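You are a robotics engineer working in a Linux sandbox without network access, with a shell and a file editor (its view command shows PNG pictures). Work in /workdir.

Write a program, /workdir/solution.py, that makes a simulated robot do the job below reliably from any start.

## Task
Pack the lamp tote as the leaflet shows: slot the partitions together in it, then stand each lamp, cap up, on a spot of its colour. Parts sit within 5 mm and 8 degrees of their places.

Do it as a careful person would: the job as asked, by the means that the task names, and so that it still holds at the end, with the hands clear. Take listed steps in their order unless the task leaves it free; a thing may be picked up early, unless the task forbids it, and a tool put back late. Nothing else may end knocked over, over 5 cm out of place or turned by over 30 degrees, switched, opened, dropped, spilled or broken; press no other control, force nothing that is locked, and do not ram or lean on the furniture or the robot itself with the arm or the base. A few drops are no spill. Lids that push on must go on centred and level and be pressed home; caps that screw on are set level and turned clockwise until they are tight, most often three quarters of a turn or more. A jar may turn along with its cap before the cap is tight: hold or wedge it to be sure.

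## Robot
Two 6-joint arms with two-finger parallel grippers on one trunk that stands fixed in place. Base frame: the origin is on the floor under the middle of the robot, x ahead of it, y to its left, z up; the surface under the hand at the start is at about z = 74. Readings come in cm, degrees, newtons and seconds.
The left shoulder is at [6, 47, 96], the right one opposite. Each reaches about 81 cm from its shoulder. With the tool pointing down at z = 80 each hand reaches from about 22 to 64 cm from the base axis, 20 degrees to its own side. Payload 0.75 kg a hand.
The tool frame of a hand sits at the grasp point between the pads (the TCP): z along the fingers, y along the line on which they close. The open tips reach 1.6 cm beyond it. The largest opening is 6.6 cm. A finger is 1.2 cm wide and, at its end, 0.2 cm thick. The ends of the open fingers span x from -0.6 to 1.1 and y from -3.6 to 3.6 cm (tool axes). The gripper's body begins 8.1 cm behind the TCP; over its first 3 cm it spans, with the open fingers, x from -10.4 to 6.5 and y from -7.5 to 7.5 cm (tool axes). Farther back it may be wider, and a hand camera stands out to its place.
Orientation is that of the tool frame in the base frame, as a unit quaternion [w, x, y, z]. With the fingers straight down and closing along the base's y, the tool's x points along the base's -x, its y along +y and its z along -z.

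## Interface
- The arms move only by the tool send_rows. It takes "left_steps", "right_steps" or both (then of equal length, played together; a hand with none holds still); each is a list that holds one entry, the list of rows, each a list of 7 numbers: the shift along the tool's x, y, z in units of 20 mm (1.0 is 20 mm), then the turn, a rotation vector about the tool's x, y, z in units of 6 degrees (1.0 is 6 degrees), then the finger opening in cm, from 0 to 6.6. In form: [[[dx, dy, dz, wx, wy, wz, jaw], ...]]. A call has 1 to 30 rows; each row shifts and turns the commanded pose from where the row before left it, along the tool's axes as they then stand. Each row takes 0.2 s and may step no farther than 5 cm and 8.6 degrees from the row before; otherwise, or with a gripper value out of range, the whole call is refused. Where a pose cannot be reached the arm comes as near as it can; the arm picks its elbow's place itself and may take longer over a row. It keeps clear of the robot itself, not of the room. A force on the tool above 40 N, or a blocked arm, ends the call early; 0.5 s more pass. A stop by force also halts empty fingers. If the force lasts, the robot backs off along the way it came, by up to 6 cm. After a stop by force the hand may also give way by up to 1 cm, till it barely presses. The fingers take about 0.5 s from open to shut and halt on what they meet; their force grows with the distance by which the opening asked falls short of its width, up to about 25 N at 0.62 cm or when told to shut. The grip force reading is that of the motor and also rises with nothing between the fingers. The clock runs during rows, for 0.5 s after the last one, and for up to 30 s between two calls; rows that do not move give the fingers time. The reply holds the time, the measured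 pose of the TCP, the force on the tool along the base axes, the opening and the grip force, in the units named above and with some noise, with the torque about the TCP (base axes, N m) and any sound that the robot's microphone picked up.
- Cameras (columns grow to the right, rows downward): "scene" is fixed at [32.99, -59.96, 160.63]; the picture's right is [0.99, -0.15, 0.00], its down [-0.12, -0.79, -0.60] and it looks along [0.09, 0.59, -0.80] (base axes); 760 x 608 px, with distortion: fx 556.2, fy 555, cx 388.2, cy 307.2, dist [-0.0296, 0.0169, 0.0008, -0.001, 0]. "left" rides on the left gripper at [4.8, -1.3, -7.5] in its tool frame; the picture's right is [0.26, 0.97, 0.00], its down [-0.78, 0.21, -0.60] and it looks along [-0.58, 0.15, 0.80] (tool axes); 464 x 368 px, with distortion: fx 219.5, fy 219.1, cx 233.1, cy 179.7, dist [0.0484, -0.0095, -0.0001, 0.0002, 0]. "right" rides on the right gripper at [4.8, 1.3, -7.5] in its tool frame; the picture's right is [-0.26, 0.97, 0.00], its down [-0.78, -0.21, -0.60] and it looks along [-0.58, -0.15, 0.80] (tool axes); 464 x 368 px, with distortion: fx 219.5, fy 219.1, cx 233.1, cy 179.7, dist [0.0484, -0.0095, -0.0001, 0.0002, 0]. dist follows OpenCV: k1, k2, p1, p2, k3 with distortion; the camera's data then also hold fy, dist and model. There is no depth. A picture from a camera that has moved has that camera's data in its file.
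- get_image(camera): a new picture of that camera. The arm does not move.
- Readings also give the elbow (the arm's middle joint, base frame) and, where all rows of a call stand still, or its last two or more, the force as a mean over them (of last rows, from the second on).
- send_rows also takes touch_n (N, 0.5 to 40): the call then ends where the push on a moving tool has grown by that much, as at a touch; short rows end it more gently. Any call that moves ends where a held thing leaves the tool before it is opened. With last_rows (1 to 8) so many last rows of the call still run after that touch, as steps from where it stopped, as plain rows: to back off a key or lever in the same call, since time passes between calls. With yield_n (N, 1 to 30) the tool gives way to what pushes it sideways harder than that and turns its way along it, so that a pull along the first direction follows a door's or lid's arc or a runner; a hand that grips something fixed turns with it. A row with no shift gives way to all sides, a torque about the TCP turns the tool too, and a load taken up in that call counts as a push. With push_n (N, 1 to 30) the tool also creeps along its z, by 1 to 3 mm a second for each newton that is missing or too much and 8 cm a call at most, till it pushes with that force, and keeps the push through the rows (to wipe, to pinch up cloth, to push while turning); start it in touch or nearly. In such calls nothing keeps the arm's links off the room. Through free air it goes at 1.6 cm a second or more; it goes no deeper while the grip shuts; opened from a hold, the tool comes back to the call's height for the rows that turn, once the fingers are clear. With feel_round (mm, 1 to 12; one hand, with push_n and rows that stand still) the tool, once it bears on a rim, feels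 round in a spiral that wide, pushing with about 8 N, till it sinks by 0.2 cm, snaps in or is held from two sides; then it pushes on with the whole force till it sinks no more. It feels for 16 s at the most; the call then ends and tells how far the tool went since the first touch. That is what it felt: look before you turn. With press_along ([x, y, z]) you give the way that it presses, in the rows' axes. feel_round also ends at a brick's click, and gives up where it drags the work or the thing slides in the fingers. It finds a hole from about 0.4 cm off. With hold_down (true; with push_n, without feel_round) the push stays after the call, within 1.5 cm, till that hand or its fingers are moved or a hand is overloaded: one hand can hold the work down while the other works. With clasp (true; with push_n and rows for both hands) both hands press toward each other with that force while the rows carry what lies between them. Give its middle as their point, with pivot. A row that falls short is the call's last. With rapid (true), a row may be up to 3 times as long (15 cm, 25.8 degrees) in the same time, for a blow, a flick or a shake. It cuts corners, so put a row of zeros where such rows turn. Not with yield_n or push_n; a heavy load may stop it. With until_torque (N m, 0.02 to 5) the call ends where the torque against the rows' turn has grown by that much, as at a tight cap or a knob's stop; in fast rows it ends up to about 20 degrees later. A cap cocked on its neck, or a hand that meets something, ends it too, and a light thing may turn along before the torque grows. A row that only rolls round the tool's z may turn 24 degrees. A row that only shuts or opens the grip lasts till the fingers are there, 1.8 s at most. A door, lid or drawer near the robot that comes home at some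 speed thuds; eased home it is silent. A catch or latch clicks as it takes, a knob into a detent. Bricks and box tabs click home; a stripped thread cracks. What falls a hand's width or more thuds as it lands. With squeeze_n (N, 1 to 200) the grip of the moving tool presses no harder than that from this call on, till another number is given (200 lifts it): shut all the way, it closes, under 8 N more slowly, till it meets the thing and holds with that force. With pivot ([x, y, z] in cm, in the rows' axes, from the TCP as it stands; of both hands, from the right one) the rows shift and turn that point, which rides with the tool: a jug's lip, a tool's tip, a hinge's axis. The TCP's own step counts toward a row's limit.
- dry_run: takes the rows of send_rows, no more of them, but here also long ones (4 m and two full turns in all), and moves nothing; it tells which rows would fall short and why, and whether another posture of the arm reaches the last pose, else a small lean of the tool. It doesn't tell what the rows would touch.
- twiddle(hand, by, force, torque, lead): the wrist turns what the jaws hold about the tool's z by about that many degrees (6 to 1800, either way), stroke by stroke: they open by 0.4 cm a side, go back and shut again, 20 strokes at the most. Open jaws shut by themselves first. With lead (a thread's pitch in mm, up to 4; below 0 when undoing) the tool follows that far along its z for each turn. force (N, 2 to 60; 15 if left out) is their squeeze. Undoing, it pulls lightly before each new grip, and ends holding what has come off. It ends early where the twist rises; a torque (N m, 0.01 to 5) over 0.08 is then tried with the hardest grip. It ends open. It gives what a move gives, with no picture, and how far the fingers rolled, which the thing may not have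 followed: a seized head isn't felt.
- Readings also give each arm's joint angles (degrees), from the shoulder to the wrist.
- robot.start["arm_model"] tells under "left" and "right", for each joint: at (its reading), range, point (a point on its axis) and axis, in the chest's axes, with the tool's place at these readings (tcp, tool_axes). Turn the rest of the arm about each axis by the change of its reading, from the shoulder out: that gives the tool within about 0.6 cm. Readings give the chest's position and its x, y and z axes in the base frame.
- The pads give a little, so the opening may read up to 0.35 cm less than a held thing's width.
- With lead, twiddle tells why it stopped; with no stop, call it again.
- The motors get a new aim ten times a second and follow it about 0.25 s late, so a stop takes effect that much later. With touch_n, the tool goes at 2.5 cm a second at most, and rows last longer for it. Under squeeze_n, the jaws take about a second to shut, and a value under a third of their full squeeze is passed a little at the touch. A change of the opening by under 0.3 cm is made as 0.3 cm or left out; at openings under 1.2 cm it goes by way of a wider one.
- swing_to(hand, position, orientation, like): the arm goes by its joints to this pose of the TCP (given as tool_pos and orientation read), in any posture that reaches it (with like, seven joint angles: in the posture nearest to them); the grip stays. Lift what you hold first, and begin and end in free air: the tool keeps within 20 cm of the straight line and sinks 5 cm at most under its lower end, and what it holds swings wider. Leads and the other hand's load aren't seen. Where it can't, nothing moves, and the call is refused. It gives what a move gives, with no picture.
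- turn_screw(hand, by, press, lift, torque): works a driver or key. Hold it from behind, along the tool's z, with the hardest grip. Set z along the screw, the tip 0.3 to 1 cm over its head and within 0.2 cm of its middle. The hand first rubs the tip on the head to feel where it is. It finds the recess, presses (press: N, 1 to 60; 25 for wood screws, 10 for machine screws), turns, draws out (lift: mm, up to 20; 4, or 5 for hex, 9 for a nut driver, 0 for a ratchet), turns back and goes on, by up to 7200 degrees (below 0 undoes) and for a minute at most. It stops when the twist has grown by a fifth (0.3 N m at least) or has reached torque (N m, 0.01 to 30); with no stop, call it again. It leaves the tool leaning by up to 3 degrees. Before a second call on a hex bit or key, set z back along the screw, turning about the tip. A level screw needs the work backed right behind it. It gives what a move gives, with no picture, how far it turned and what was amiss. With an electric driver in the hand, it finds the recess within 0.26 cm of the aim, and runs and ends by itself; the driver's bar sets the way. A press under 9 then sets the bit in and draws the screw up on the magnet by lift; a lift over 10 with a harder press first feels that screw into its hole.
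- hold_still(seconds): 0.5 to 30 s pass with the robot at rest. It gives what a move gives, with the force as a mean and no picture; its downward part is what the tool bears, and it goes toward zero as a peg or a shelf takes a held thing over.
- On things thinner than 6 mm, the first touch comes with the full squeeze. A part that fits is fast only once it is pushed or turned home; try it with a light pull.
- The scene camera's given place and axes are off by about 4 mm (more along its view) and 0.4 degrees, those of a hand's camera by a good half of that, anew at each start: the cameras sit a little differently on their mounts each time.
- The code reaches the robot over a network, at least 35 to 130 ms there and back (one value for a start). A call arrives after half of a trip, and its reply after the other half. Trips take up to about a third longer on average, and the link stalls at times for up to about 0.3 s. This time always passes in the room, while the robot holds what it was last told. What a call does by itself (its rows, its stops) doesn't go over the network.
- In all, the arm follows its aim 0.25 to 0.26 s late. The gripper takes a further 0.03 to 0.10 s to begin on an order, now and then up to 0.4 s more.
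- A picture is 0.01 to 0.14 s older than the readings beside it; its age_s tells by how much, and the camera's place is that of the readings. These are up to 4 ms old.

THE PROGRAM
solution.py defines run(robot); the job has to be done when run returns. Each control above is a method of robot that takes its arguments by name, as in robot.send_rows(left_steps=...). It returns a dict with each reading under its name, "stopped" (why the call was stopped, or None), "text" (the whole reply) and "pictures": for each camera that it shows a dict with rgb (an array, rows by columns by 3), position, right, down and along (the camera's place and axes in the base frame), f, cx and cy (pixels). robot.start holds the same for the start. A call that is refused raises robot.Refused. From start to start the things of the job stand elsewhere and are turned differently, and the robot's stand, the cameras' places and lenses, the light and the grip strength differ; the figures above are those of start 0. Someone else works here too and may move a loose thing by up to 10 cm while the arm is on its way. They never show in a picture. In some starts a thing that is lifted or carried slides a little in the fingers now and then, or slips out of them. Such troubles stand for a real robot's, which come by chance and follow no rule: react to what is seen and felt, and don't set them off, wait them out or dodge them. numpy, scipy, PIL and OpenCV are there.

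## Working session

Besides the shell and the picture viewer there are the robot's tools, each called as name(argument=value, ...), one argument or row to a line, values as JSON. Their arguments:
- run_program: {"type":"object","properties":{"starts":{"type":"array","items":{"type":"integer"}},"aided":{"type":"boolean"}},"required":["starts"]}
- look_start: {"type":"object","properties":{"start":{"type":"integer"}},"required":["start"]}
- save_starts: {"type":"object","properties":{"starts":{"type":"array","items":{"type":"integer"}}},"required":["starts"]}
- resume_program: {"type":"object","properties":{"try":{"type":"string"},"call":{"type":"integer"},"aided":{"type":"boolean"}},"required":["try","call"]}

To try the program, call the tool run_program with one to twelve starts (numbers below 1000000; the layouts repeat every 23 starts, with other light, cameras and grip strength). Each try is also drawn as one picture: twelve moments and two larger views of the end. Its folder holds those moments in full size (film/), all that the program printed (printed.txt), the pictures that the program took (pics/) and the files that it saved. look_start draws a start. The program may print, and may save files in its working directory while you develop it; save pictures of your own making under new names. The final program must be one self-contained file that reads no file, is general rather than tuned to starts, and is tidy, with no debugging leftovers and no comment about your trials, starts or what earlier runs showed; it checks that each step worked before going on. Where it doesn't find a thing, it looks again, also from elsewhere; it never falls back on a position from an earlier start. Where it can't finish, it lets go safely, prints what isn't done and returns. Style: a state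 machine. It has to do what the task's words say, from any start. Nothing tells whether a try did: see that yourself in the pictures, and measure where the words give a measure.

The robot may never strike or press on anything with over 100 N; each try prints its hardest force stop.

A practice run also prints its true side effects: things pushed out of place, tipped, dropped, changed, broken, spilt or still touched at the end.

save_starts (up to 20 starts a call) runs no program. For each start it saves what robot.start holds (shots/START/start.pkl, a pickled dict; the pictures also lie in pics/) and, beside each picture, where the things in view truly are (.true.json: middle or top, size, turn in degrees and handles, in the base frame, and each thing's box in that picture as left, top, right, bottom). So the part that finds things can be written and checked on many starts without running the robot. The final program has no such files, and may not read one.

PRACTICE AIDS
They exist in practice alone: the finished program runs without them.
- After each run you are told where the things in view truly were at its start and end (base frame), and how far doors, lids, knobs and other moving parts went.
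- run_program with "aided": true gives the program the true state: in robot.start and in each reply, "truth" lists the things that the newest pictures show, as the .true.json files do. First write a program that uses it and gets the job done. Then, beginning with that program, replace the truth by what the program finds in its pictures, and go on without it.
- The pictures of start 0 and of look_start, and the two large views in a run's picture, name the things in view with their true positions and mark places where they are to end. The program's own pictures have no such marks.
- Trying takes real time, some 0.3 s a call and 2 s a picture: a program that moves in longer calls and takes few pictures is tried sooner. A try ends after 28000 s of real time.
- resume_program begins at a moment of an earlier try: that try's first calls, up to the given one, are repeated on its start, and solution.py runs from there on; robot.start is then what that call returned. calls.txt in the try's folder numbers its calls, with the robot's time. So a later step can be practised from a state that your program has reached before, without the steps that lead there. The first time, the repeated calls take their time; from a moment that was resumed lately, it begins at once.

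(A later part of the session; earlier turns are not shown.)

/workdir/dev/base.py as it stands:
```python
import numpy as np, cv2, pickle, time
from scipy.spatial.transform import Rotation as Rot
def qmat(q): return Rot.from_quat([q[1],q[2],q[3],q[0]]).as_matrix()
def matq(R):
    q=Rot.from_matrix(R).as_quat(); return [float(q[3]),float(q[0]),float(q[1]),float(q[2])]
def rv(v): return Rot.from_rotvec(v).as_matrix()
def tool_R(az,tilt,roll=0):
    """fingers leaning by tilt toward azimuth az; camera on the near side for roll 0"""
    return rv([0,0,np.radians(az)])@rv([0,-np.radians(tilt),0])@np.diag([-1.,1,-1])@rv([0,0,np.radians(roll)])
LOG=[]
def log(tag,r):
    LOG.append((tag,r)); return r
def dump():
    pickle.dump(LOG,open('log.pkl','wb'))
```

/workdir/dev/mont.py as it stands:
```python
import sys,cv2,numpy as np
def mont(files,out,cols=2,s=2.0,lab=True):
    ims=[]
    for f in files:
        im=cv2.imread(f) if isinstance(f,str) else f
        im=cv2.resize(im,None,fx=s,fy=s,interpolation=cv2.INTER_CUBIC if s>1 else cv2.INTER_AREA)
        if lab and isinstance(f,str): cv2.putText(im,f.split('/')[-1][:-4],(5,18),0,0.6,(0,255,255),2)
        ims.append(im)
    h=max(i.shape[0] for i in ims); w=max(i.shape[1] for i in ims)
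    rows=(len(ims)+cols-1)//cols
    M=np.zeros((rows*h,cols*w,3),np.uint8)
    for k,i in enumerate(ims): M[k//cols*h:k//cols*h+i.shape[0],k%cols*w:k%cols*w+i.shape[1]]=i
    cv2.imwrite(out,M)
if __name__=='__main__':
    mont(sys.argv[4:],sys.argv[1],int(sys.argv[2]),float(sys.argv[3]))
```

View /workdir/tmp/a.png

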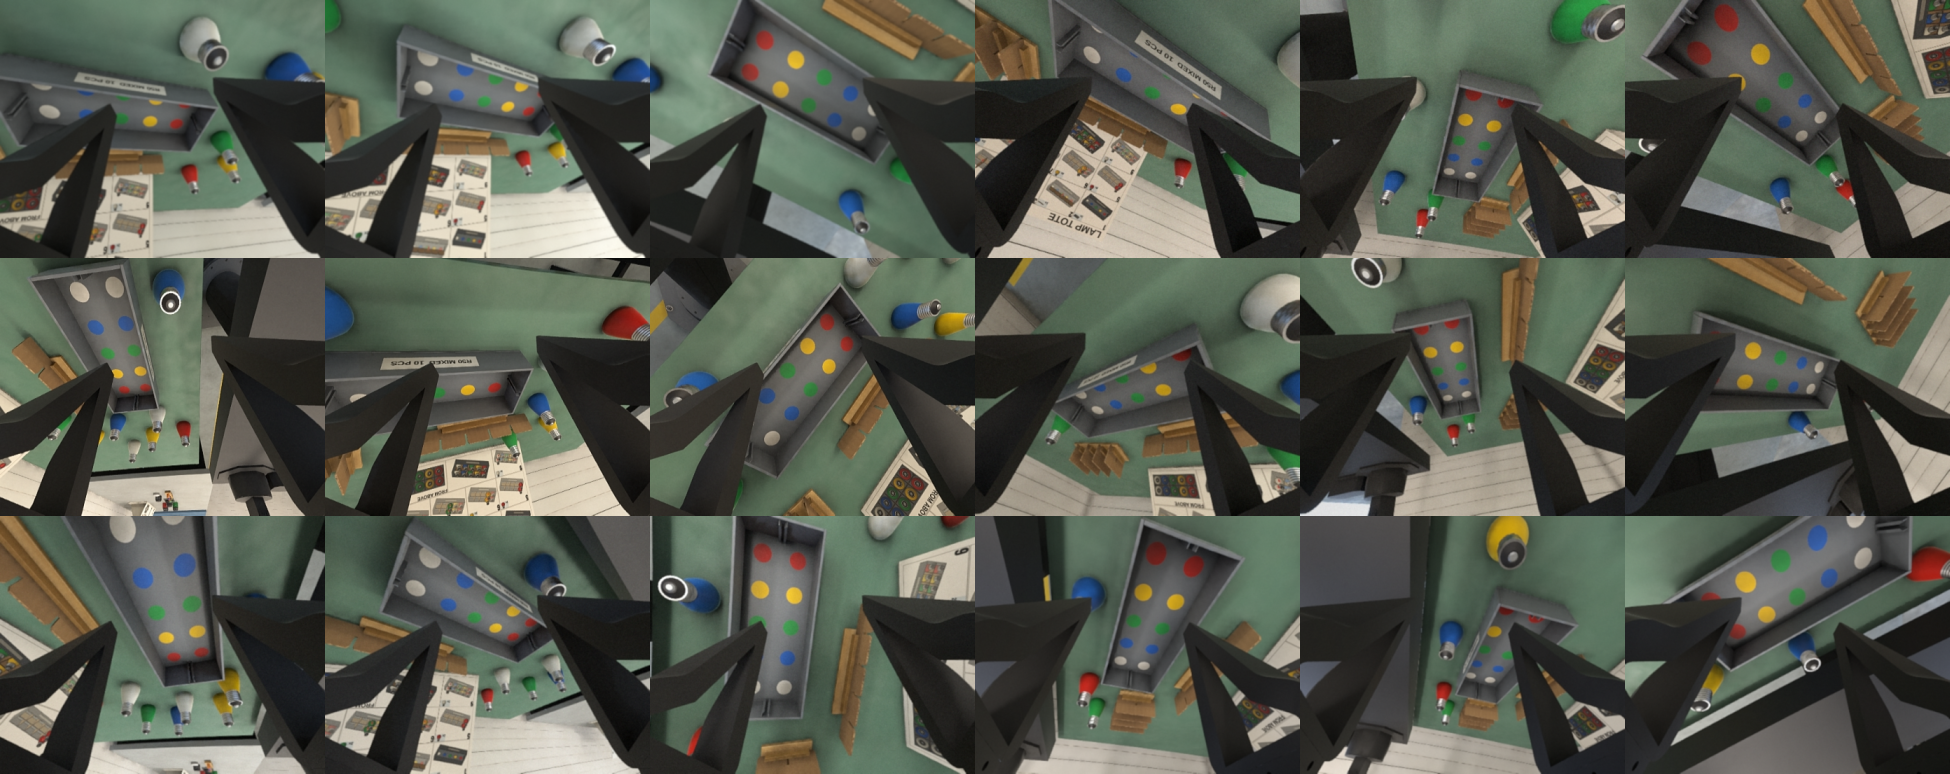

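```bash
cd /workdir; cat > dev/cam0.py <<'E'
import numpy as np,cv2,json,pickle
class Cam:
    def __init__(s,p):
        s.rgb=p['rgb']; s.p=np.array(p['position'],float)
        R=np.array([p['right'],p['down'],p['along']],float).T
        u,_,v=np.linalg.svd(R); s.R=u@v
        s.K=np.array([[p['f'],0,p['cx']],[0,p.get('fy',p['f']),p['cy']],[0,0,1.]]); s.d=np.array(p['dist'],float)
    def proj(s,P,R=None,p=None):
        R=s.R if R is None else R; p=s.p if p is None else p
        c=(np.asarray(P,float)-p)@R
        x=c[...,0]/c[...,2]; y=c[...,1]/c[...,2]; r=x*x+y*y
        k1,k2,p1,p2,k3=s.d; g=1+r*(k1+r*(k2+r*k3))
        return np.stack([s.K[0,0]*(x*g+2*p1*x*y+p2*(r+2*x*x))+s.K[0,2], s.K[1,1]*(y*g+p1*(r+2*y*y)+2*p2*x*y)+s.K[1,2]],-1)
def truth(i):
    T={}
    for c in ['scene','left','right']:
        for t in json.load(open(f'/workdir/shots/{i}/pics/000_{c}.true.json'))['things']:
            T[(t['name'],tuple(t['centre']))]=t
    return list(T.values())
def start(i): return pickle.load(open(f'/workdir/shots/{i}/start.pkl','rb'))
E
cat > tmp/t.py <<'E'
import sys; sys.path.insert(0,'dev')
from cam0 import *
# log-chroma density plots, one per picture
def plot(rgb):
    a=cv2.GaussianBlur(rgb.astype(np.float32),(0,0),1.2)+4
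    l=np.log(a); m=a.max(2)>45
    u=(l[...,0]-l[...,1])[m]; v=(l[...,2]-l[...,1])[m]
    H=np.zeros((200,240,3),np.float32); N=np.zeros((200,240),np.float32)
    x=np.clip((u+2)*60,0,239).astype(int); y=np.clip((v+2.2)*60,0,199).astype(int)
    np.add.at(N,(y,x),1); 
    c=a[m]/a[m].max(1,keepdims=True)
    for k in range(3): np.add.at(H[...,k],(y,x),c[:,k])
    H=H/np.maximum(N,1)[...,None]*np.clip(np.log1p(N)/4,0,1)[...,None]*255
    H=H.astype(np.uint8)[:,:,::-1].copy()
    for t in (-1,0,1):
        cv2.line(H,(int((t+2)*60),0),(int((t+2)*60),199),(60,60,60)); cv2.line(H,(0,int((t+2.2)*60)),(239,int((t+2.2)*60)),(60,60,60))
    return H
from mont import mont
ims=[]
for i in (0,1,3,7,9,13,14,16,17,20,21,22):
    s=start(i)
    for c in ('scene','left','right'): ims.append(plot(s['pictures'][c]['rgb']))
mont(ims,'tmp/a.png',6,1.2)
for i in range(23):
    s=start(i); o=[]
    for c in ('scene','left','right'):
        a=cv2.GaussianBlur(s['pictures'][c]['rgb'].astype(np.float32),(0,0),1.2)+4
        l=np.log(a); u=l[...,0]-l[...,1]; v=l[...,2]-l[...,1]
        m=(u<-.12)&(u>-.8)&(v<-.05)&(v>-.6)&(a.max(2)>45)
        o.append('%s %.2f %.2f G%3d n%.2f'%(c,np.median(u[m]),np.median(v[m]),np.median(a[...,1][m]),m.mean()))
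    print(i,' | '.join(o))
E
python3 tmp/t.py
```

```text
0 scene -0.17 -0.18 G 96 n0.29 | left -0.18 -0.18 G117 n0.46 | right -0.22 -0.17 G120 n0.35
1 scene -0.25 -0.19 G 85 n0.32 | left -0.21 -0.17 G114 n0.41 | right -0.18 -0.20 G107 n0.39
2 scene -0.19 -0.18 G101 n0.30 | left -0.21 -0.16 G150 n0.44 | right -0.22 -0.15 G110 n0.34
3 scene -0.33 -0.11 G107 n0.33 | left -0.18 -0.18 G121 n0.36 | right -0.24 -0.17 G104 n0.35
4 scene -0.24 -0.16 G109 n0.29 | left -0.21 -0.16 G117 n0.42 | right -0.24 -0.16 G110 n0.33
5 scene -0.24 -0.15 G108 n0.32 | left -0.20 -0.15 G119 n0.40 | right -0.21 -0.19 G 89 n0.36
6 scene -0.23 -0.20 G100 n0.24 | left -0.24 -0.13 G117 n0.41 | right -0.21 -0.18 G111 n0.27
7 scene -0.26 -0.15 G 97 n0.12 | left -0.20 -0.17 G119 n0.39 | right -0.19 -0.18 G123 n0.34
8 scene -0.26 -0.13 G122 n0.20 | left -0.25 -0.11 G150 n0.40 | right -0.22 -0.15 G123 n0.30
9 scene -0.22 -0.17 G102 n0.25 | left -0.21 -0.27 G123 n0.44 | right -0.25 -0.14 G107 n0.37
10 scene -0.16 -0.20 G110 n0.31 | left -0.19 -0.20 G105 n0.44 | right -0.18 -0.22 G120 n0.34
11 scene -0.23 -0.14 G131 n0.31 | left -0.21 -0.14 G140 n0.42 | right -0.21 -0.14 G130 n0.36
12 scene -0.23 -0.15 G108 n0.33 | left -0.26 -0.14 G139 n0.43 | right -0.23 -0.15 G111 n0.38
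13 scene -0.28 -0.10 G117 n0.11 | left -0.25 -0.11 G125 n0.40 | right -0.21 -0.16 G116 n0.27
14 scene -0.22 -0.16 G 92 n0.15 | left -0.17 -0.16 G116 n0.38 | right -0.13 -0.22 G116 n0.15
15 scene -0.22 -0.20 G103 n0.35 | left -0.20 -0.19 G106 n0.47 | right -0.12 -0.25 G107 n0.02
16 scene -0.21 -0.19 G134 n0.19 | left -0.20 -0.20 G114 n0.37 | right -0.18 -0.22 G121 n0.28
17 scene -0.20 -0.19 G102 n0.18 | left -0.20 -0.16 G122 n0.48 | right -0.22 -0.18 G108 n0.24
18 scene -0.18 -0.22 G106 n0.19 | left -0.16 -0.21 G100 n0.37 | right -0.20 -0.22 G121 n0.33
19 scene -0.21 -0.15 G107 n0.32 | left -0.18 -0.19 G116 n0.46 | right -0.23 -0.15 G149 n0.31
20 scene -0.20 -0.15 G 96 n0.33 | left -0.18 -0.16 G124 n0.48 | right -0.17 -0.15 G116 n0.35
21 scene -0.16 -0.19 G 93 n0.31 | left -0.23 -0.12 G110 n0.38 | right -0.24 -0.12 G105 n0.43
22 scene -0.20 -0.17 G 96 n0.34 | left -0.24 -0.14 G125 n0.48 | right -0.24 -0.15 G113 n0.38
```

View /workdir/tmp/a.png

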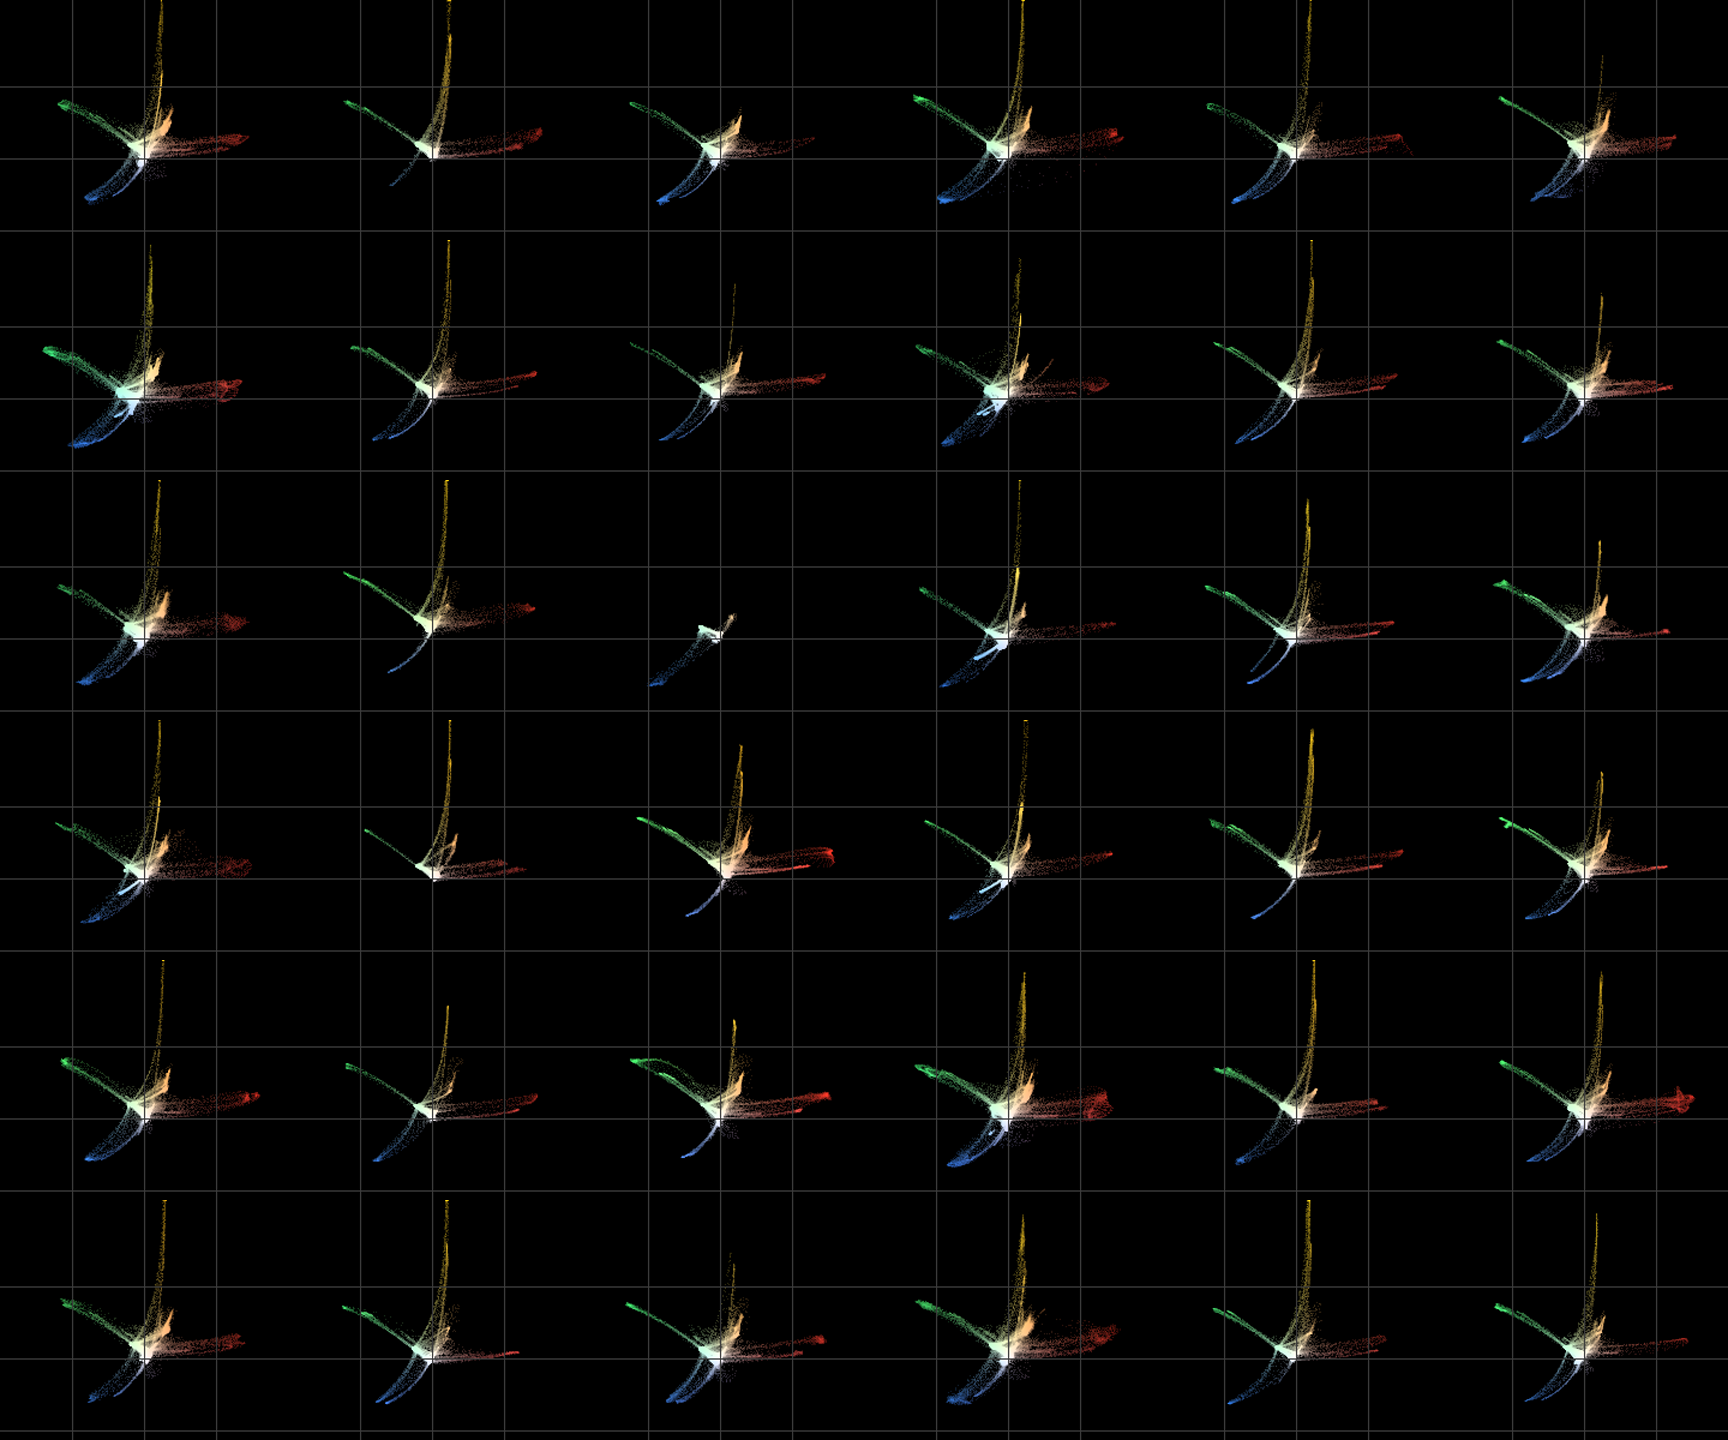

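```bash
cd /workdir; cat > tmp/spots0.py <<'E'
import sys; sys.path.insert(0,'/workdir/dev')
from cam0 import *
import itertools
from scipy.optimize import least_squares
from scipy.spatial.transform import Rotation as Rot
from scipy.ndimage import map_coordinates
def rv(v): return Rot.from_rotvec(v).as_matrix()
def blobs(cam):
    a=cv2.GaussianBlur(cam.rgb.astype(np.float32),(0,0),0.8)+4
    l=np.log(a); u=l[...,0]-l[...,1]; v=l[...,2]-l[...,1]; g=a.max(2)
    M=[(u>.6)&(v>-.6)&(g>50),(v<-.85)&(u>0)&(u<.33)&(g>80),(u<-.5)&(v<-.3)&(g>50),(v>.3)&(u<-.2)&(g>50)]
    out=[]
    for ci,m in enumerate(M):
        cs,_=cv2.findContours(m.astype(np.uint8),cv2.RETR_EXTERNAL,cv2.CHAIN_APPROX_NONE)
        for c in cs:
            if len(c)<16: continue
            c=c[:,0].astype(np.float32)
            if c.min()<2 or c[:,0].max()>461 or c[:,1].max()>365: continue
            (x,y),(w,h),an=cv2.fitEllipse(c)
            A=cv2.contourArea(c)
            if abs(A/(np.pi*w*h/4)-1)>.035: continue
            t=np.linspace(0,2*np.pi,32,endpoint=False); ca,sa=np.cos(np.radians(an)),np.sin(np.radians(an))
            ex,ey=w/2*np.cos(t),h/2*np.sin(t)
            P=np.stack([x+ca*ex-sa*ey,y+sa*ex+ca*ey],1)
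            nx,ny=np.cos(t)/w,np.sin(t)/h; N=np.stack([ca*nx-sa*ny,sa*nx+ca*ny],1); N/=np.linalg.norm(N,axis=1)[:,None]
            s=np.arange(-3.5,4.01,.25); Q=P[:,None]+N[:,None]*s[None,:,None]
            prof=np.stack([map_coordinates(a[...,k],[Q[...,1],Q[...,0]],order=1) for k in range(3)],-1)
            ins=prof[:,:2].mean(1); o=prof[:,-2:].mean(1)
            lo=np.log(o); 
            grey=(abs(lo[:,0]-lo[:,1])<.13)&(abs(lo[:,2]-lo[:,1])<.15)&(o[:,1]>50)
            if grey.mean()<.85: continue
            d=ins-o; f=((prof-o[:,None])*d[:,None]).sum(-1)/(d*d).sum(-1)[:,None]
            e=s[0]+(f.sum(1)-.5)*.25
            E=P+N*e[:,None]
            out.append((ci,np.array([x,y]),E[grey]))
    return out
def rays(cam,uv):
    n=cv2.undistortPointsIter(np.asarray(uv,float).reshape(-1,1,2),cam.K,cam.d,None,None,(3,30,1e-9))[:,0]
    return np.c_[n,np.ones(len(n))]
def spot(ci,side,px=5.7,py=2.85): return np.array([(ci-2)*px,side*py,0])
def locate(cam,Rt,pt):
    B=blobs(cam)
    if len(B)<4 or len(B)>8: return None
    R0=Rt.T@cam.R; p0=Rt.T@(cam.p-pt); best=None
    uv=np.array([b[1] for b in B])
    for sides in itertools.product((-1,1),repeat=len(B)):
        if len({(b[0],s) for b,s in zip(B,sides)})<len(B) or len(set(sides))<2: continue
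        P=np.array([spot(b[0],s) for b,s in zip(B,sides)])
        f=lambda x:(cam.proj(P,rv(x[:3])@R0,p0+x[3:])-uv).ravel()
        r=least_squares(lambda x:np.r_[f(x),x[:3]*5,x[3:]*.3],np.zeros(6))
        if best is None or r.cost<best[0]: best=(r.cost,sides,r.x)
    if best is None or best[0]>6: return None
    x=best[2]
    return [(b[0],s,rays(cam,b[2])) for b,s in zip(B,best[1])],rv(x[:3])@R0,p0+x[3:]
def resid(obs,R,p,px,py,rad):
    o=[]
    for ci,s,ry in obs:
        d=ry@R.T; t=-p[2]/d[:,2]; X=p+d*t[:,None]
        o.append((np.linalg.norm(X-spot(ci,s,px,py),axis=1)-rad)/t*220)
    return np.concatenate(o)
if __name__=='__main__':
    D={}
    for st in (0,10,17):
        L=pickle.load(open(f'runs/004_start{st}/log.pkl','rb'))
        tote=[t for t in L[0][1]['truth'] if 'tote' in t['name']][0]
        Rt=rv([0,0,np.radians(tote['yaw'])]); pt=np.array(tote['centre']); pt[2]=74.3
        D[st]=[]
        for k,(t,r) in enumerate(L):
            if t!='img': continue
            h=list(r['pictures'])[0]; cam=Cam(r['pictures'][h])
            o=locate(cam,Rt,pt)
            if o is None: continue
            obs,R,p=o
            r1=least_squares(lambda x:resid(obs,rv(x[:3])@R,p+x[3:6],5.7,x[6],x[7]),[0,0,0,0,0,0,2.85,1.3])
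            x=r1.x
            D[st].append(dict(h=h,obs=obs,R=rv(x[:3])@R,p=p+x[3:6],cam=cam,rd=L[k-1][1],Rt=Rt,pt=pt,model=L[0][1]['arm_model'],k=k))
            if len(obs)>=7: print(st,h,len(obs),'rms %.3f py %.3f rad %.3f'%(np.sqrt(np.mean(r1.fun**2)),x[6],x[7]))
        print(st,len(D[st]))
    pickle.dump(D,open('tmp/D.pkl','wb'))
E
python3 tmp/spots0.py
```

```text
0 right 7 rms 0.171 py 2.839 rad 1.351
0 right 7 rms 0.204 py 2.837 rad 1.346
0 right 7 rms 0.202 py 2.842 rad 1.345
0 right 7 rms 0.183 py 2.852 rad 1.364
0 right 7 rms 0.136 py 2.846 rad 1.351
0 right 7 rms 0.135 py 2.846 rad 1.354
0 right 7 rms 0.164 py 2.848 rad 1.357
0 right 7 rms 0.129 py 2.840 rad 1.349
0 right 7 rms 0.178 py 2.851 rad 1.358
0 left 7 rms 0.214 py 2.849 rad 1.378
0 left 8 rms 0.314 py 2.875 rad 1.369
0 left 7 rms 0.219 py 2.851 rad 1.365
0 left 7 rms 0.133 py 2.847 rad 1.369
0 left 7 rms 0.144 py 2.845 rad 1.365
0 left 7 rms 0.158 py 2.849 rad 1.371
0 left 7 rms 0.116 py 2.844 rad 1.371
0 39
10 right 7 rms 0.222 py 2.842 rad 1.362
10 right 7 rms 0.135 py 2.832 rad 1.361
10 right 7 rms 0.161 py 2.840 rad 1.364
10 right 8 rms 0.120 py 2.849 rad 1.374
10 right 7 rms 0.388 py 2.802 rad 1.356
10 right 7 rms 0.105 py 2.849 rad 1.378
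10 right 7 rms 0.173 py 2.837 rad 1.370
10 left 7 rms 0.174 py 2.834 rad 1.361
10 left 7 rms 0.282 py 2.815 rad 1.356
10 left 7 rms 0.252 py 2.866 rad 1.366
10 left 7 rms 0.130 py 2.844 rad 1.364
10 left 8 rms 0.228 py 2.853 rad 1.367
10 left 7 rms 0.194 py 2.861 rad 1.366
10 38
17 right 7 rms 0.148 py 2.832 rad 1.353
17 right 7 rms 0.140 py 2.838 rad 1.355/workdir/tmp/spots0.py:29: RuntimeWarning: divide by zero encountered in log
  lo=np.log(o);
/workdir/tmp/spots0.py:30: RuntimeWarning: invalid value encountered in subtract
  grey=(abs(lo[:,0]-lo[:,1])<.13)&(abs(lo[:,2]-lo[:,1])<.15)&(o[:,1]>50)
Traceback (most recent call last):
  File "/workdir/tmp/spots0.py", line 71, in <module>
    o=locate(cam,Rt,pt)
  File "/workdir/tmp/spots0.py", line 42, in locate
    B=blobs(cam)
  File "/workdir/tmp/spots0.py", line 21, in blobs
    if abs(A/(np.pi*w*h/4)-1)>.035: continue
           ~^^~~~~~~~~~~~~
ZeroDivisionError: float division by zero
```

```bash
cd /workdir; sed -i 's/if abs(A\/(np.pi\*w\*h\/4)-1)>.035/if w*h<1 or abs(A\/(np.pi*w*h\/4)-1)>.035/; s/if len(obs)>=7: print/if len(obs)>=70: print/' tmp/spots0.py; python3 tmp/spots0.py 2>/dev/null; cat > tmp/t.py <<'E'
import sys; sys.path.insert(0,'/workdir/tmp')
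from spots0 import *
from base import qmat
np.set_printoptions(precision=2,suppress=True,linewidth=200)
D=pickle.load(open('tmp/D.pkl','rb'))
for st in (0,17):
  for d in D[st]:
    h=d['h']; rd=d['rd']; cam=d['cam']
    if len(d['obs'])<6: continue
    Rc=d['Rt']@d['R']; pc=d['Rt']@d['p']+d['pt']
    R=qmat(rd[h+'_orientation']); p=np.array(rd[h+'_tool_pos'])
    dR=Rc@cam.R.T; w=np.degrees(Rot.from_matrix(dR).as_rotvec())
    tcp=pc+dR@(p-cam.p)
    print(st,h[0],len(d['obs']),np.array(rd[h+'_joint angles'])[[0,1,3,4,5,6]].round(),'w',w,'wtool',R.T@w,'dtcp',tcp-p)
E
python3 tmp/t.py
```

```text
0 39
10 38
17 39
0 r 6 [ 50.  20.  83.   5.  74. -51.] w [ 4.27  2.76 -3.63] wtool [-1.64 -4.7   3.77] dtcp [-0.24  0.28 -0.08]
0 r 7 [ 47.  39.  65.  -0.  68. -35.] w [ 4.16  2.28 -3.79] wtool [-2.38 -3.5   4.35] dtcp [-0.27  0.24  0.03]
0 r 6 [ 39.  18. 100.  14.  47. -75.] w [ 4.02  1.75 -4.78] wtool [ 0.81 -3.45  5.43] dtcp [0.11 0.21 0.17]
0 r 7 [ 47.  53.  36.   0.  91. -60.] w [ 4.1   2.34 -2.94] wtool [-1.02 -4.64  2.89] dtcp [-0.36  0.24  0.  ]
0 r 7 [ 45.  15. 107.  12.  33. -58.] w [ 4.01  2.14 -4.88] wtool [ 0.32 -2.65  6.11] dtcp [ 0.2  -0.03  0.21]
0 r 7 [ 56.  51.  45. 169. -64.  -0.] w [ 1.98  4.52 -3.39] wtool [ 3.43 -1.43  4.69] dtcp [-0.58 -0.96 -0.38]
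0 r 7 [47. 34. 69. 30. 60. 64.] w [ 3.44  2.86 -4.18] wtool [-3.28  2.21  4.67] dtcp [0.48 0.07 0.7 ]
0 r 6 [45. 36. 73. 39. 57. 41.] w [ 3.14  2.7  -4.74] wtool [-4.01  0.53  4.82] dtcp [0.69 0.03 0.76]
0 r 6 [ 60.  26.  82. -14.  49. 161.] w [ 3.51  3.61 -3.68] wtool [2.41 1.56 5.54] dtcp [-0.05 -0.18  0.03]
0 r 7 [  59.   42.   52.  -19.   68. -168.] w [ 3.92  3.61 -2.65] wtool [ 3.95 -0.1   4.45] dtcp [-0.15 -0.24 -0.22]
0 r 7 [  55.   41.   53.  -13.   74. -165.] w [ 3.95  2.64 -2.77] wtool [3.85 0.19 3.92] dtcp [-0.33 -0.07 -0.14]
0 r 7 [45. 18. 95. 27. 45. 77.] w [ 3.49  2.67 -4.75] wtool [-2.29  2.19  5.64] dtcp [ 0.54 -0.1   0.57]
0 r 7 [ 48.  46.  52.  -0.  64. 159.] w [ 4.19  2.47 -3.4 ] wtool [2.61 2.56 4.67] dtcp [-0.12 -0.17  0.13]
0 r 6 [56. 47. 43.  7. 88. 93.] w [ 3.15  2.66 -3.06] wtool [-1.31  3.87  3.11] dtcp [-0.2   0.26  0.24]
0 l 7 [56. 55. 37. -2. 87. 13.] w [0.66 3.07 3.46] wtool [ 1.51  2.73 -3.48] dtcp [ 0.33  0.71 -0.  ]
0 l 8 [ 38.  16.  90.  11.  60. -60.] w [-0.22  3.73  3.59] wtool [ 2.6  -0.03 -4.49] dtcp [-0.17  0.47  0.29]
0 l 6 [ 42.   9. 108.  10.  58. -46.] w [0.01 3.45 4.09] wtool [ 2.74  0.23 -4.58] dtcp [-0.15  0.33  0.06]
0 l 7 [ 39.  24.  85.   7.  66. -35.] w [-0.17  3.5   3.86] wtool [ 2.84  0.73 -4.31] dtcp [-0.03  0.45  0.14]
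0 l 6 [ 42.  18.  95.   1.  64. -51.] w [-0.07  3.2   4.25] wtool [ 3.01 -0.12 -4.38] dtcp [-0.09  0.55  0.  ]
0 l 7 [ 45.  28.  66.  -1.  80. -32.] w [-0.18  3.16  3.61] wtool [ 2.85  0.79 -3.78] dtcp [-0.05  0.62 -0.08]
0 l 6 [ 46.  21.  82.   5.  66. -40.] w [-0.03  3.39  3.72] wtool [ 2.62  0.46 -4.27] dtcp [-0.08  0.56 -0.07]
0 l 6 [ 41.   6. 111.  10.  46. -22.] w [-0.14  3.66  4.17] wtool [ 1.64  1.68 -5.02] dtcp [-0.19  0.42  0.18]
0 l 6 [ 34.  24.  90.  16.  57. -54.] w [-0.96  3.85  3.65] wtool [ 2.76 -0.4  -4.61] dtcp [-0.03  0.36  0.03]
0 l 6 [ 36.  20.  89.   6.  68. -80.] w [-0.72  3.54  3.96] wtool [ 2.49 -1.95 -4.33] dtcp [-0.15  0.46 -0.17]
0 l 7 [ 39.  38.  61.  -4.  75. -93.] w [-0.54  3.27  3.83] wtool [ 2.27 -2.21 -3.95] dtcp [-0.09  0.71 -0.11]
0 l 7 [  41.   42.   60.    8.   65. -173.] w [-0.11  4.11  3.31] wtool [-1.41 -2.85 -4.22] dtcp [ 0.2   0.87 -0.1 ]
0 l 6 [ 51.  31.  74. -13.  56. -92.] w [-0.72  3.72  4.15] wtool [ 2.38 -2.11 -4.63] dtcp [ 0.26  1.14 -0.47]
0 l 6 [  33.    5.  119.   28.   28. -170.] w [-1.62  4.7   3.08] wtool [-0.32 -2.62 -5.22] dtcp [ 0.2   0.61 -0.08]
0 l 7 [ 57.  38.  54. -17.  75. -83.] w [-0.44  3.3   3.85] wtool [ 2.74 -1.9  -3.85] dtcp [ 0.18  1.06 -0.43]
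17 r 7 [ 56.  28.  83.  -0.  61. -35.] w [ 1.99  0.77 -2.32] wtool [-0.49 -1.83  2.52] dtcp [-0.19  0.15 -0.12]
17 r 7 [ 56.  38.  65.   0.  78. -60.] w [ 1.9   0.71 -2.06] wtool [ 0.18 -2.03  2.05] dtcp [-0.16  0.17 -0.11]
17 r 7 [ 64.  39.  67. 167. -54.   2.] w [ 0.56  1.97 -2.05] wtool [ 1.19 -0.73  2.54] dtcp [-0.19 -0.62 -0.27]
17 r 8 [56. 28. 82. 31. 56. 60.] w [ 0.77  2.17 -2.68] wtool [-1.07  1.09  3.19] dtcp [0.41 0.37 0.43]
17 r 6 [53. 28. 86. 42. 54. 36.] w [ 0.73  1.08 -2.86] wtool [-1.56 -0.52  2.68] dtcp [0.12 0.18 0.39]
17 r 7 [ 70.  19.  92. -15.  45. 162.] w [ 1.86  1.9  -1.82] wtool [0.96 1.21 2.83] dtcp [-0.01  0.14  0.06]
17 r 6 [ 72.  37.  56.   3.  81. 130.] w [ 1.75  0.83 -1.91] wtool [-0.39  1.82  1.98] dtcp [-0.38  0.17 -0.11]
17 r 6 [61. 46. 39. 15. 84. 68.] w [ 0.96  3.05 -1.68] wtool [-0.91  2.56  2.38] dtcp [0.51 0.45 0.36]
17 r 8 [  68.   34.   70.  -21.   61. -165.] w [ 2.28  1.62 -1.56] wtool [1.84 0.61 2.54] dtcp [-0.07  0.05 -0.15]
17 r 8 [ 69.  48.  46.  -7.  75. 152.] w [ 1.82  1.47 -1.65] wtool [0.99 1.65 2.11] dtcp [-0.1   0.18 -0.04]
17 r 6 [ 44.  12. 114.  42.  44.  46.] w [ 0.9   0.81 -2.89] wtool [-1.49 -0.09  2.75] dtcp [0.37 0.16 0.24]
17 l 6 [64. 14. 95. -3. 64. 11.] w [ 0.24 -0.22  3.57] wtool [-0.76  0.16 -3.5 ] dtcp [-0.54  0.07  0.02]
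17 l 6 [  33.   -5.  139. -120.  -29.   50.] w [-0.67  1.97  2.83] wtool [-0.18 -0.03 -3.51] dtcp [-0.38  0.62  0.14]
17 l 6 [ 55.  16.  97.   2.  64. -36.] w [-0.54  0.21  3.36] wtool [-0.01 -0.53 -3.37] dtcp [-0.11  0.45 -0.18]
17 l 6 [ 43.   0. 115.  19.  55. -32.] w [-0.32  0.57  3.52] wtool [-0.34 -0.7  -3.49] dtcp [-0.37  0.32 -0.06]
17 l 6 [ 57.   7. 111. -14.  45. -10.] w [-1.23  1.33  3.11] wtool [ 0.77  0.07 -3.52] dtcp [-0.06  0.56 -0.07]
17 l 8 [ 46.   2. 109.  12.  56. -62.] w [0.21 0.35 3.42] wtool [-0.55  0.5  -3.37] dtcp [-0.4   0.44  0.43]
17 l 8 [ 47.  11. 105.   8.  59. -36.] w [-0.05  0.29  3.54] wtool [-0.18 -0.2  -3.55] dtcp [-0.38  0.44  0.27]
17 l 6 [ 51.   5. 113.   2.  58. -51.] w [-0.4  -0.02  3.53] wtool [-0.28 -0.28 -3.53] dtcp [-0.31  0.41 -0.07]
17 l 7 [ 53.  14.  88.  -1.  72. -31.] w [-0.41 -0.25  3.29] wtool [-0.46 -0.2  -3.29] dtcp [-0.46  0.37 -0.02]
17 l 6 [  43.   18.   94.   -1.   65. -127.] w [-0.27 -0.12  3.43] wtool [-0.11  0.21 -3.43] dtcp [-0.03  0.38 -0.  ]
17 l 7 [  48.   14.   97.   -5.   58. -136.] w [-0.83  0.71  3.16] wtool [-0.29 -0.39 -3.31] dtcp [ 0.05  0.45 -0.11]
17 l 7 [ 54.  18.  99. -14.  43. -94.] w [-0.89  0.72  3.02] wtool [ 0.22 -0.05 -3.22] dtcp [0.05 0.52 0.04]
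17 l 6 [  59.   24.   88.  -12.   47. -115.] w [-0.9   1.14  3.  ] wtool [ 0.15 -0.38 -3.31] dtcp [ 0.22  0.52 -0.  ]
17 l 6 [  51.   29.   79. -169.  -62.    3.] w [0.88 2.65 2.74] wtool [-0.71 -1.96 -3.31] dtcp [0.53 0.35 0.04]
17 l 7 [  60.   22.   87.  -15.   62. -100.] w [-0.61  0.64  3.08] wtool [ 0.42 -0.49 -3.14] dtcp [0.16 0.39 0.02]
17 l 6 [  44.   11.  112.    6.   23. -125.] w [-1.08  1.26  2.82] wtool [ 0.09  0.19 -3.27] dtcp [0.08 0.55 0.05]
```

```bash
cd /workdir; cat > tmp/fitarm.py <<'E'
import sys; sys.path.insert(0,'/workdir/tmp')
from spots0 import *
from base import qmat
np.set_printoptions(precision=2,suppress=True,linewidth=200)
D=pickle.load(open('tmp/D.pkl','rb'))
J=[0,1,3,4,5,6]
def fk(m,q):
    R=np.eye(3); t=np.zeros(3); ax=[];pt=[]
    for k,j in enumerate(J):
        a=np.array(m['axis'][j]); a/=np.linalg.norm(a); p=np.array(m['point'][j])+[0,0,96]
        ax.append(R@a); pt.append(R@p+t)
        Rj=rv(a*np.radians(q[k]-m['at'][j])); t=t+R@(p-Rj@p); R=R@Rj
    return R@np.array(m['tool_axes']).T, R@(np.array(m['tcp'])+[0,0,96])+t, np.array(ax),np.array(pt)
def rows(st,h):
    out=[]
    for d in D[st]:
        if d['h']!=h or len(d['obs'])<6: continue
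        rd=d['rd']; cam=d['cam']; q=np.array(rd[h+'_joint angles'])[J]
        Rf,pf,ax,pt=fk(d['model'][h],q)
        R=qmat(rd[h+'_orientation']); p=np.array(rd[h+'_tool_pos'])
        Rc=d['Rt']@d['R']; pc=d['Rt']@d['p']+d['pt']
        dR=Rc@cam.R.T; w=np.degrees(Rot.from_matrix(dR).as_rotvec())
        out.append(dict(q=q,ax=ax,pt=pt,R=R,p=p,w=w,dp=pc+dR@(p-cam.p)-p,fkerr=pf-p,rel=pc-d['pt'],Rf=Rf,rd=rd))
    return out
if __name__=='__main__':
  for st in D:
    for h in ('right','left'):
        X=rows(st,h)
        print(st,h,len(X),'fkerr',np.abs([x['fkerr'] for x in X]).max(0))
        W=np.concatenate([x['w'] for x in X]); P=np.concatenate([x['dp'] for x in X])
        for name,f in [('world',lambda x:np.eye(3)),('joints',lambda x:x['ax'][[0,1,3,4,5]].T),('world+tool',lambda x:np.c_[np.eye(3),x['R']]),('joints+tool',lambda x:np.c_[x['ax'][[0,1,3,4]].T,x['R']]),('arm+j+tool',lambda x:np.c_[x['ax'][[0,1,3,4]].T,np.cross(x['ax'][0],x['ax'][1]),x['R']]),('all',lambda x:np.c_[np.eye(3),x['ax'][[1,3,4]].T,x['R']])]:
            A=np.vstack([f(x) for x in X]); c=np.linalg.lstsq(A,W,rcond=None)[0]
            print('   rot',name,c,'rms',np.std((W-A@c).reshape(-1,3),0))
        for name,f in [('world',lambda x:np.eye(3)),('world+tool+s',lambda x:np.c_[np.eye(3),x['R'],x['rel']/100]),('j+w+t+s',lambda x:np.c_[np.radians(np.cross(x['ax'],x['p']-x['pt']))[:5].T,np.eye(3),x['R'],x['rel']/100])]:
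            A=np.vstack([f(x) for x in X]); c=np.linalg.lstsq(A,P,rcond=None)[0]
            print('   pos',name,c,'rms',np.std((P-A@c).reshape(-1,3),0))
E
python3 tmp/fitarm.py
```

```text
0 right 14 fkerr [0.08 0.04 0.06]
   rot world [ 3.67  2.79 -3.76] rms [0.59 0.68 0.76]
   rot joints [-1.36 -0.1   4.36 -1.26  1.42] rms [0.22 0.19 0.15]
   rot world+tool [ 3.85  3.02 -4.87  0.63 -0.2  -1.14] rms [0.49 0.52 0.67]
   rot joints+tool [-0.97 -0.2   4.27 -1.2  -0.04 -0.26  1.82] rms [0.13 0.17 0.1 ]
   rot arm+j+tool [-1.24 -0.17  3.8  -1.23 -0.5  -0.01 -0.22  1.66] rms [0.13 0.17 0.07]
   rot all [ 0.02  0.39 -1.17 -0.42  3.98 -1.21 -0.02 -0.25  1.68] rms [0.13 0.17 0.08]
   pos world [-0.02 -0.03  0.15] rms [0.36 0.31 0.32]
   pos world+tool+s [-0.02  0.04 -0.02 -0.25  0.15 -0.23 -0.15] rms [0.28 0.22 0.33]
   pos j+w+t+s [-0.85 -0.46 -0.21  3.83 -1.39 -0.25 -0.63 -0.5  -0.02  0.14 -0.12 -0.78] rms [0.06 0.05 0.06]
0 left 15 fkerr [0.05 0.06 0.06]
   rot world [-0.35  3.58  3.77] rms [0.5  0.41 0.32]
   rot joints [-0.43  0.36  2.17  1.95  2.97] rms [0.21 0.2  0.11]
   rot world+tool [ 0.01  3.53  2.06 -0.38 -0.16 -1.78] rms [0.4  0.12 0.29]
   rot joints+tool [-0.8   0.41  2.13  2.13 -0.2  -0.26 -2.63] rms [0.18 0.11 0.06]
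   rot arm+j+tool [-0.75  0.33  2.26  2.21  0.13 -0.19 -0.27 -2.65] rms [0.18 0.11 0.06]
   rot all [ 0.25  0.42  0.9  -0.09  2.05  2.18 -0.22 -0.27 -2.55] rms [0.17 0.1  0.06]
   pos world [ 0.01  0.62 -0.05] rms [0.17 0.23 0.19]
   pos world+tool+s [ 0.14  0.92  0.82 -0.11 -0.31  0.63 -0.97] rms [0.12 0.11 0.16]
   pos j+w+t+s [-1.42  0.03 -0.08  2.88  1.99  0.29 -0.   -0.03 -0.09 -0.11  0.04  0.24] rms [0.07 0.04 0.11]
10 right 12 fkerr [0.07 0.04 0.06]
   rot world [ 1.37 -0.84  0.8 ] rms [1.72 1.29 0.69]
   rot joints [-0.17  0.11  1.31 -2.49 -2.05] rms [0.22 0.13 0.05]
   rot world+tool [ 2.19  0.52 -4.86  0.78 -0.42 -6.02] rms [1.23 0.92 0.46]
   rot joints+tool [ 0.02  0.02  1.27 -2.42  0.04 -0.21 -1.84] rms [0.13 0.11 0.05]
   rot arm+j+tool [ 0.16  0.01  1.47 -2.41  0.2   0.03 -0.22 -1.79] rms [0.13 0.11 0.05]
   rot all [-0.08 -0.14  0.17  0.05  1.42 -2.41  0.02 -0.21 -1.75] rms [0.13 0.11 0.05]
   pos world [-0.21  0.22 -0.26] rms [0.38 0.6  0.24]
   pos world+tool+s [-0.12  0.45 -1.04 -0.55  0.13 -0.33  2.05] rms [0.29 0.48 0.24]
   pos j+w+t+s [-0.23 -0.08 -0.2   1.38 -2.39 -0.73 -0.34 -0.26 -0.1   0.22  0.17 -0.49] rms [0.04 0.04 0.04]
10 left 13 fkerr [0.03 0.05 0.08]
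   rot world [ 0.56 -0.27 -1.9 ] rms [0.55 0.36 0.14]
   rot joints [-0.99  0.64  0.08 -0.22 -3.04] rms [0.23 0.16 0.06]
   rot world+tool [ 0.42  0.2   0.75  0.1  -0.13  2.76] rms [0.21 0.15 0.05]
   rot joints+tool [-0.84  0.58 -0.05 -0.17  0.11 -0.08  2.85] rms [0.21 0.17 0.05]
   rot arm+j+tool [-0.78  0.61  0.04 -0.2   0.11  0.12 -0.09  2.81] rms [0.21 0.17 0.05]
   rot all [ 0.99  0.56  0.7  -0.66  0.02 -0.03  0.11 -0.15  2.71] rms [0.2  0.14 0.05]
   pos world [ 0.17 -0.05 -0.32] rms [0.18 0.07 0.15]
   pos world+tool+s [ 0.12  0.22 -0.22 -0.18  0.06 -0.08 -0.79] rms [0.09 0.04 0.14]
   pos j+w+t+s [-0.85  0.4  -0.13  0.03  0.87 -0.46 -0.51  0.06 -0.19  0.18 -0.05 -0.38] rms [0.06 0.04 0.13]
17 right 11 fkerr [0.06 0.05 0.07]
   rot world [ 1.41  1.49 -2.13] rms [0.59 0.71 0.46]
   rot joints [ 0.31  0.02  1.63 -0.98  2.07] rms [0.22 0.57 0.12]
   rot world+tool [ 1.52  1.26 -1.66  0.34 -0.09  0.57] rms [0.47 0.66 0.5 ]
   rot joints+tool [ 0.11  0.03  1.65 -0.99  0.07  0.07  1.87] rms [0.22 0.56 0.12]
   rot arm+j+tool [ 0.32  0.01  2.06 -0.97  0.43  0.05  0.06  1.98] rms [0.22 0.56 0.12]
   rot all [-0.34 -0.38  0.54 -0.09  2.08 -0.99  0.    0.06  2.21] rms [0.23 0.55 0.13]
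   pos world [0.03 0.13 0.06] rms [0.27 0.26 0.24]
   pos world+tool+s [-0.01  0.21 -0.45 -0.4   0.15  0.13  2.64] rms [0.19 0.22 0.21]
   pos j+w+t+s [-1.2   0.16 -0.1   1.86 -1.03 -0.72  0.09  0.17 -0.24 -0.03  0.52  1.7 ] rms [0.16 0.09 0.08]
17 left 16 fkerr [0.04 0.04 0.09]
   rot world [-0.43  0.7   3.21] rms [0.53 0.78 0.27]
   rot joints [-1.27  0.73  0.36 -0.83  1.96] rms [0.28 0.45 0.17]
   rot world+tool [ 0.31  0.21  0.54 -0.35 -0.41 -2.88] rms [0.31 0.5  0.15]
   rot joints+tool [-1.35  0.88  0.31 -0.72 -0.33 -0.19 -1.9 ] rms [0.28 0.37 0.13]
   rot arm+j+tool [-1.48  0.89  0.14 -0.72 -0.18 -0.33 -0.19 -1.85] rms [0.28 0.37 0.13]
   rot all [ 0.95 -0.5   0.4   0.4   1.18 -0.69 -0.27 -0.26 -2.54] rms [0.28 0.35 0.13]
   pos world [-0.12  0.43  0.03] rms [0.29 0.12 0.14]
   pos world+tool+s [-0.02  0.16 -0.11  0.07 -0.23  0.11  1.09] rms [0.14 0.1  0.16]
   pos j+w+t+s [-1.45  0.29 -0.03  0.75 -0.06 -0.83 -0.4  -0.04  0.13 -0.09 -0.02  1.04] rms [0.13 0.08 0.14]
```

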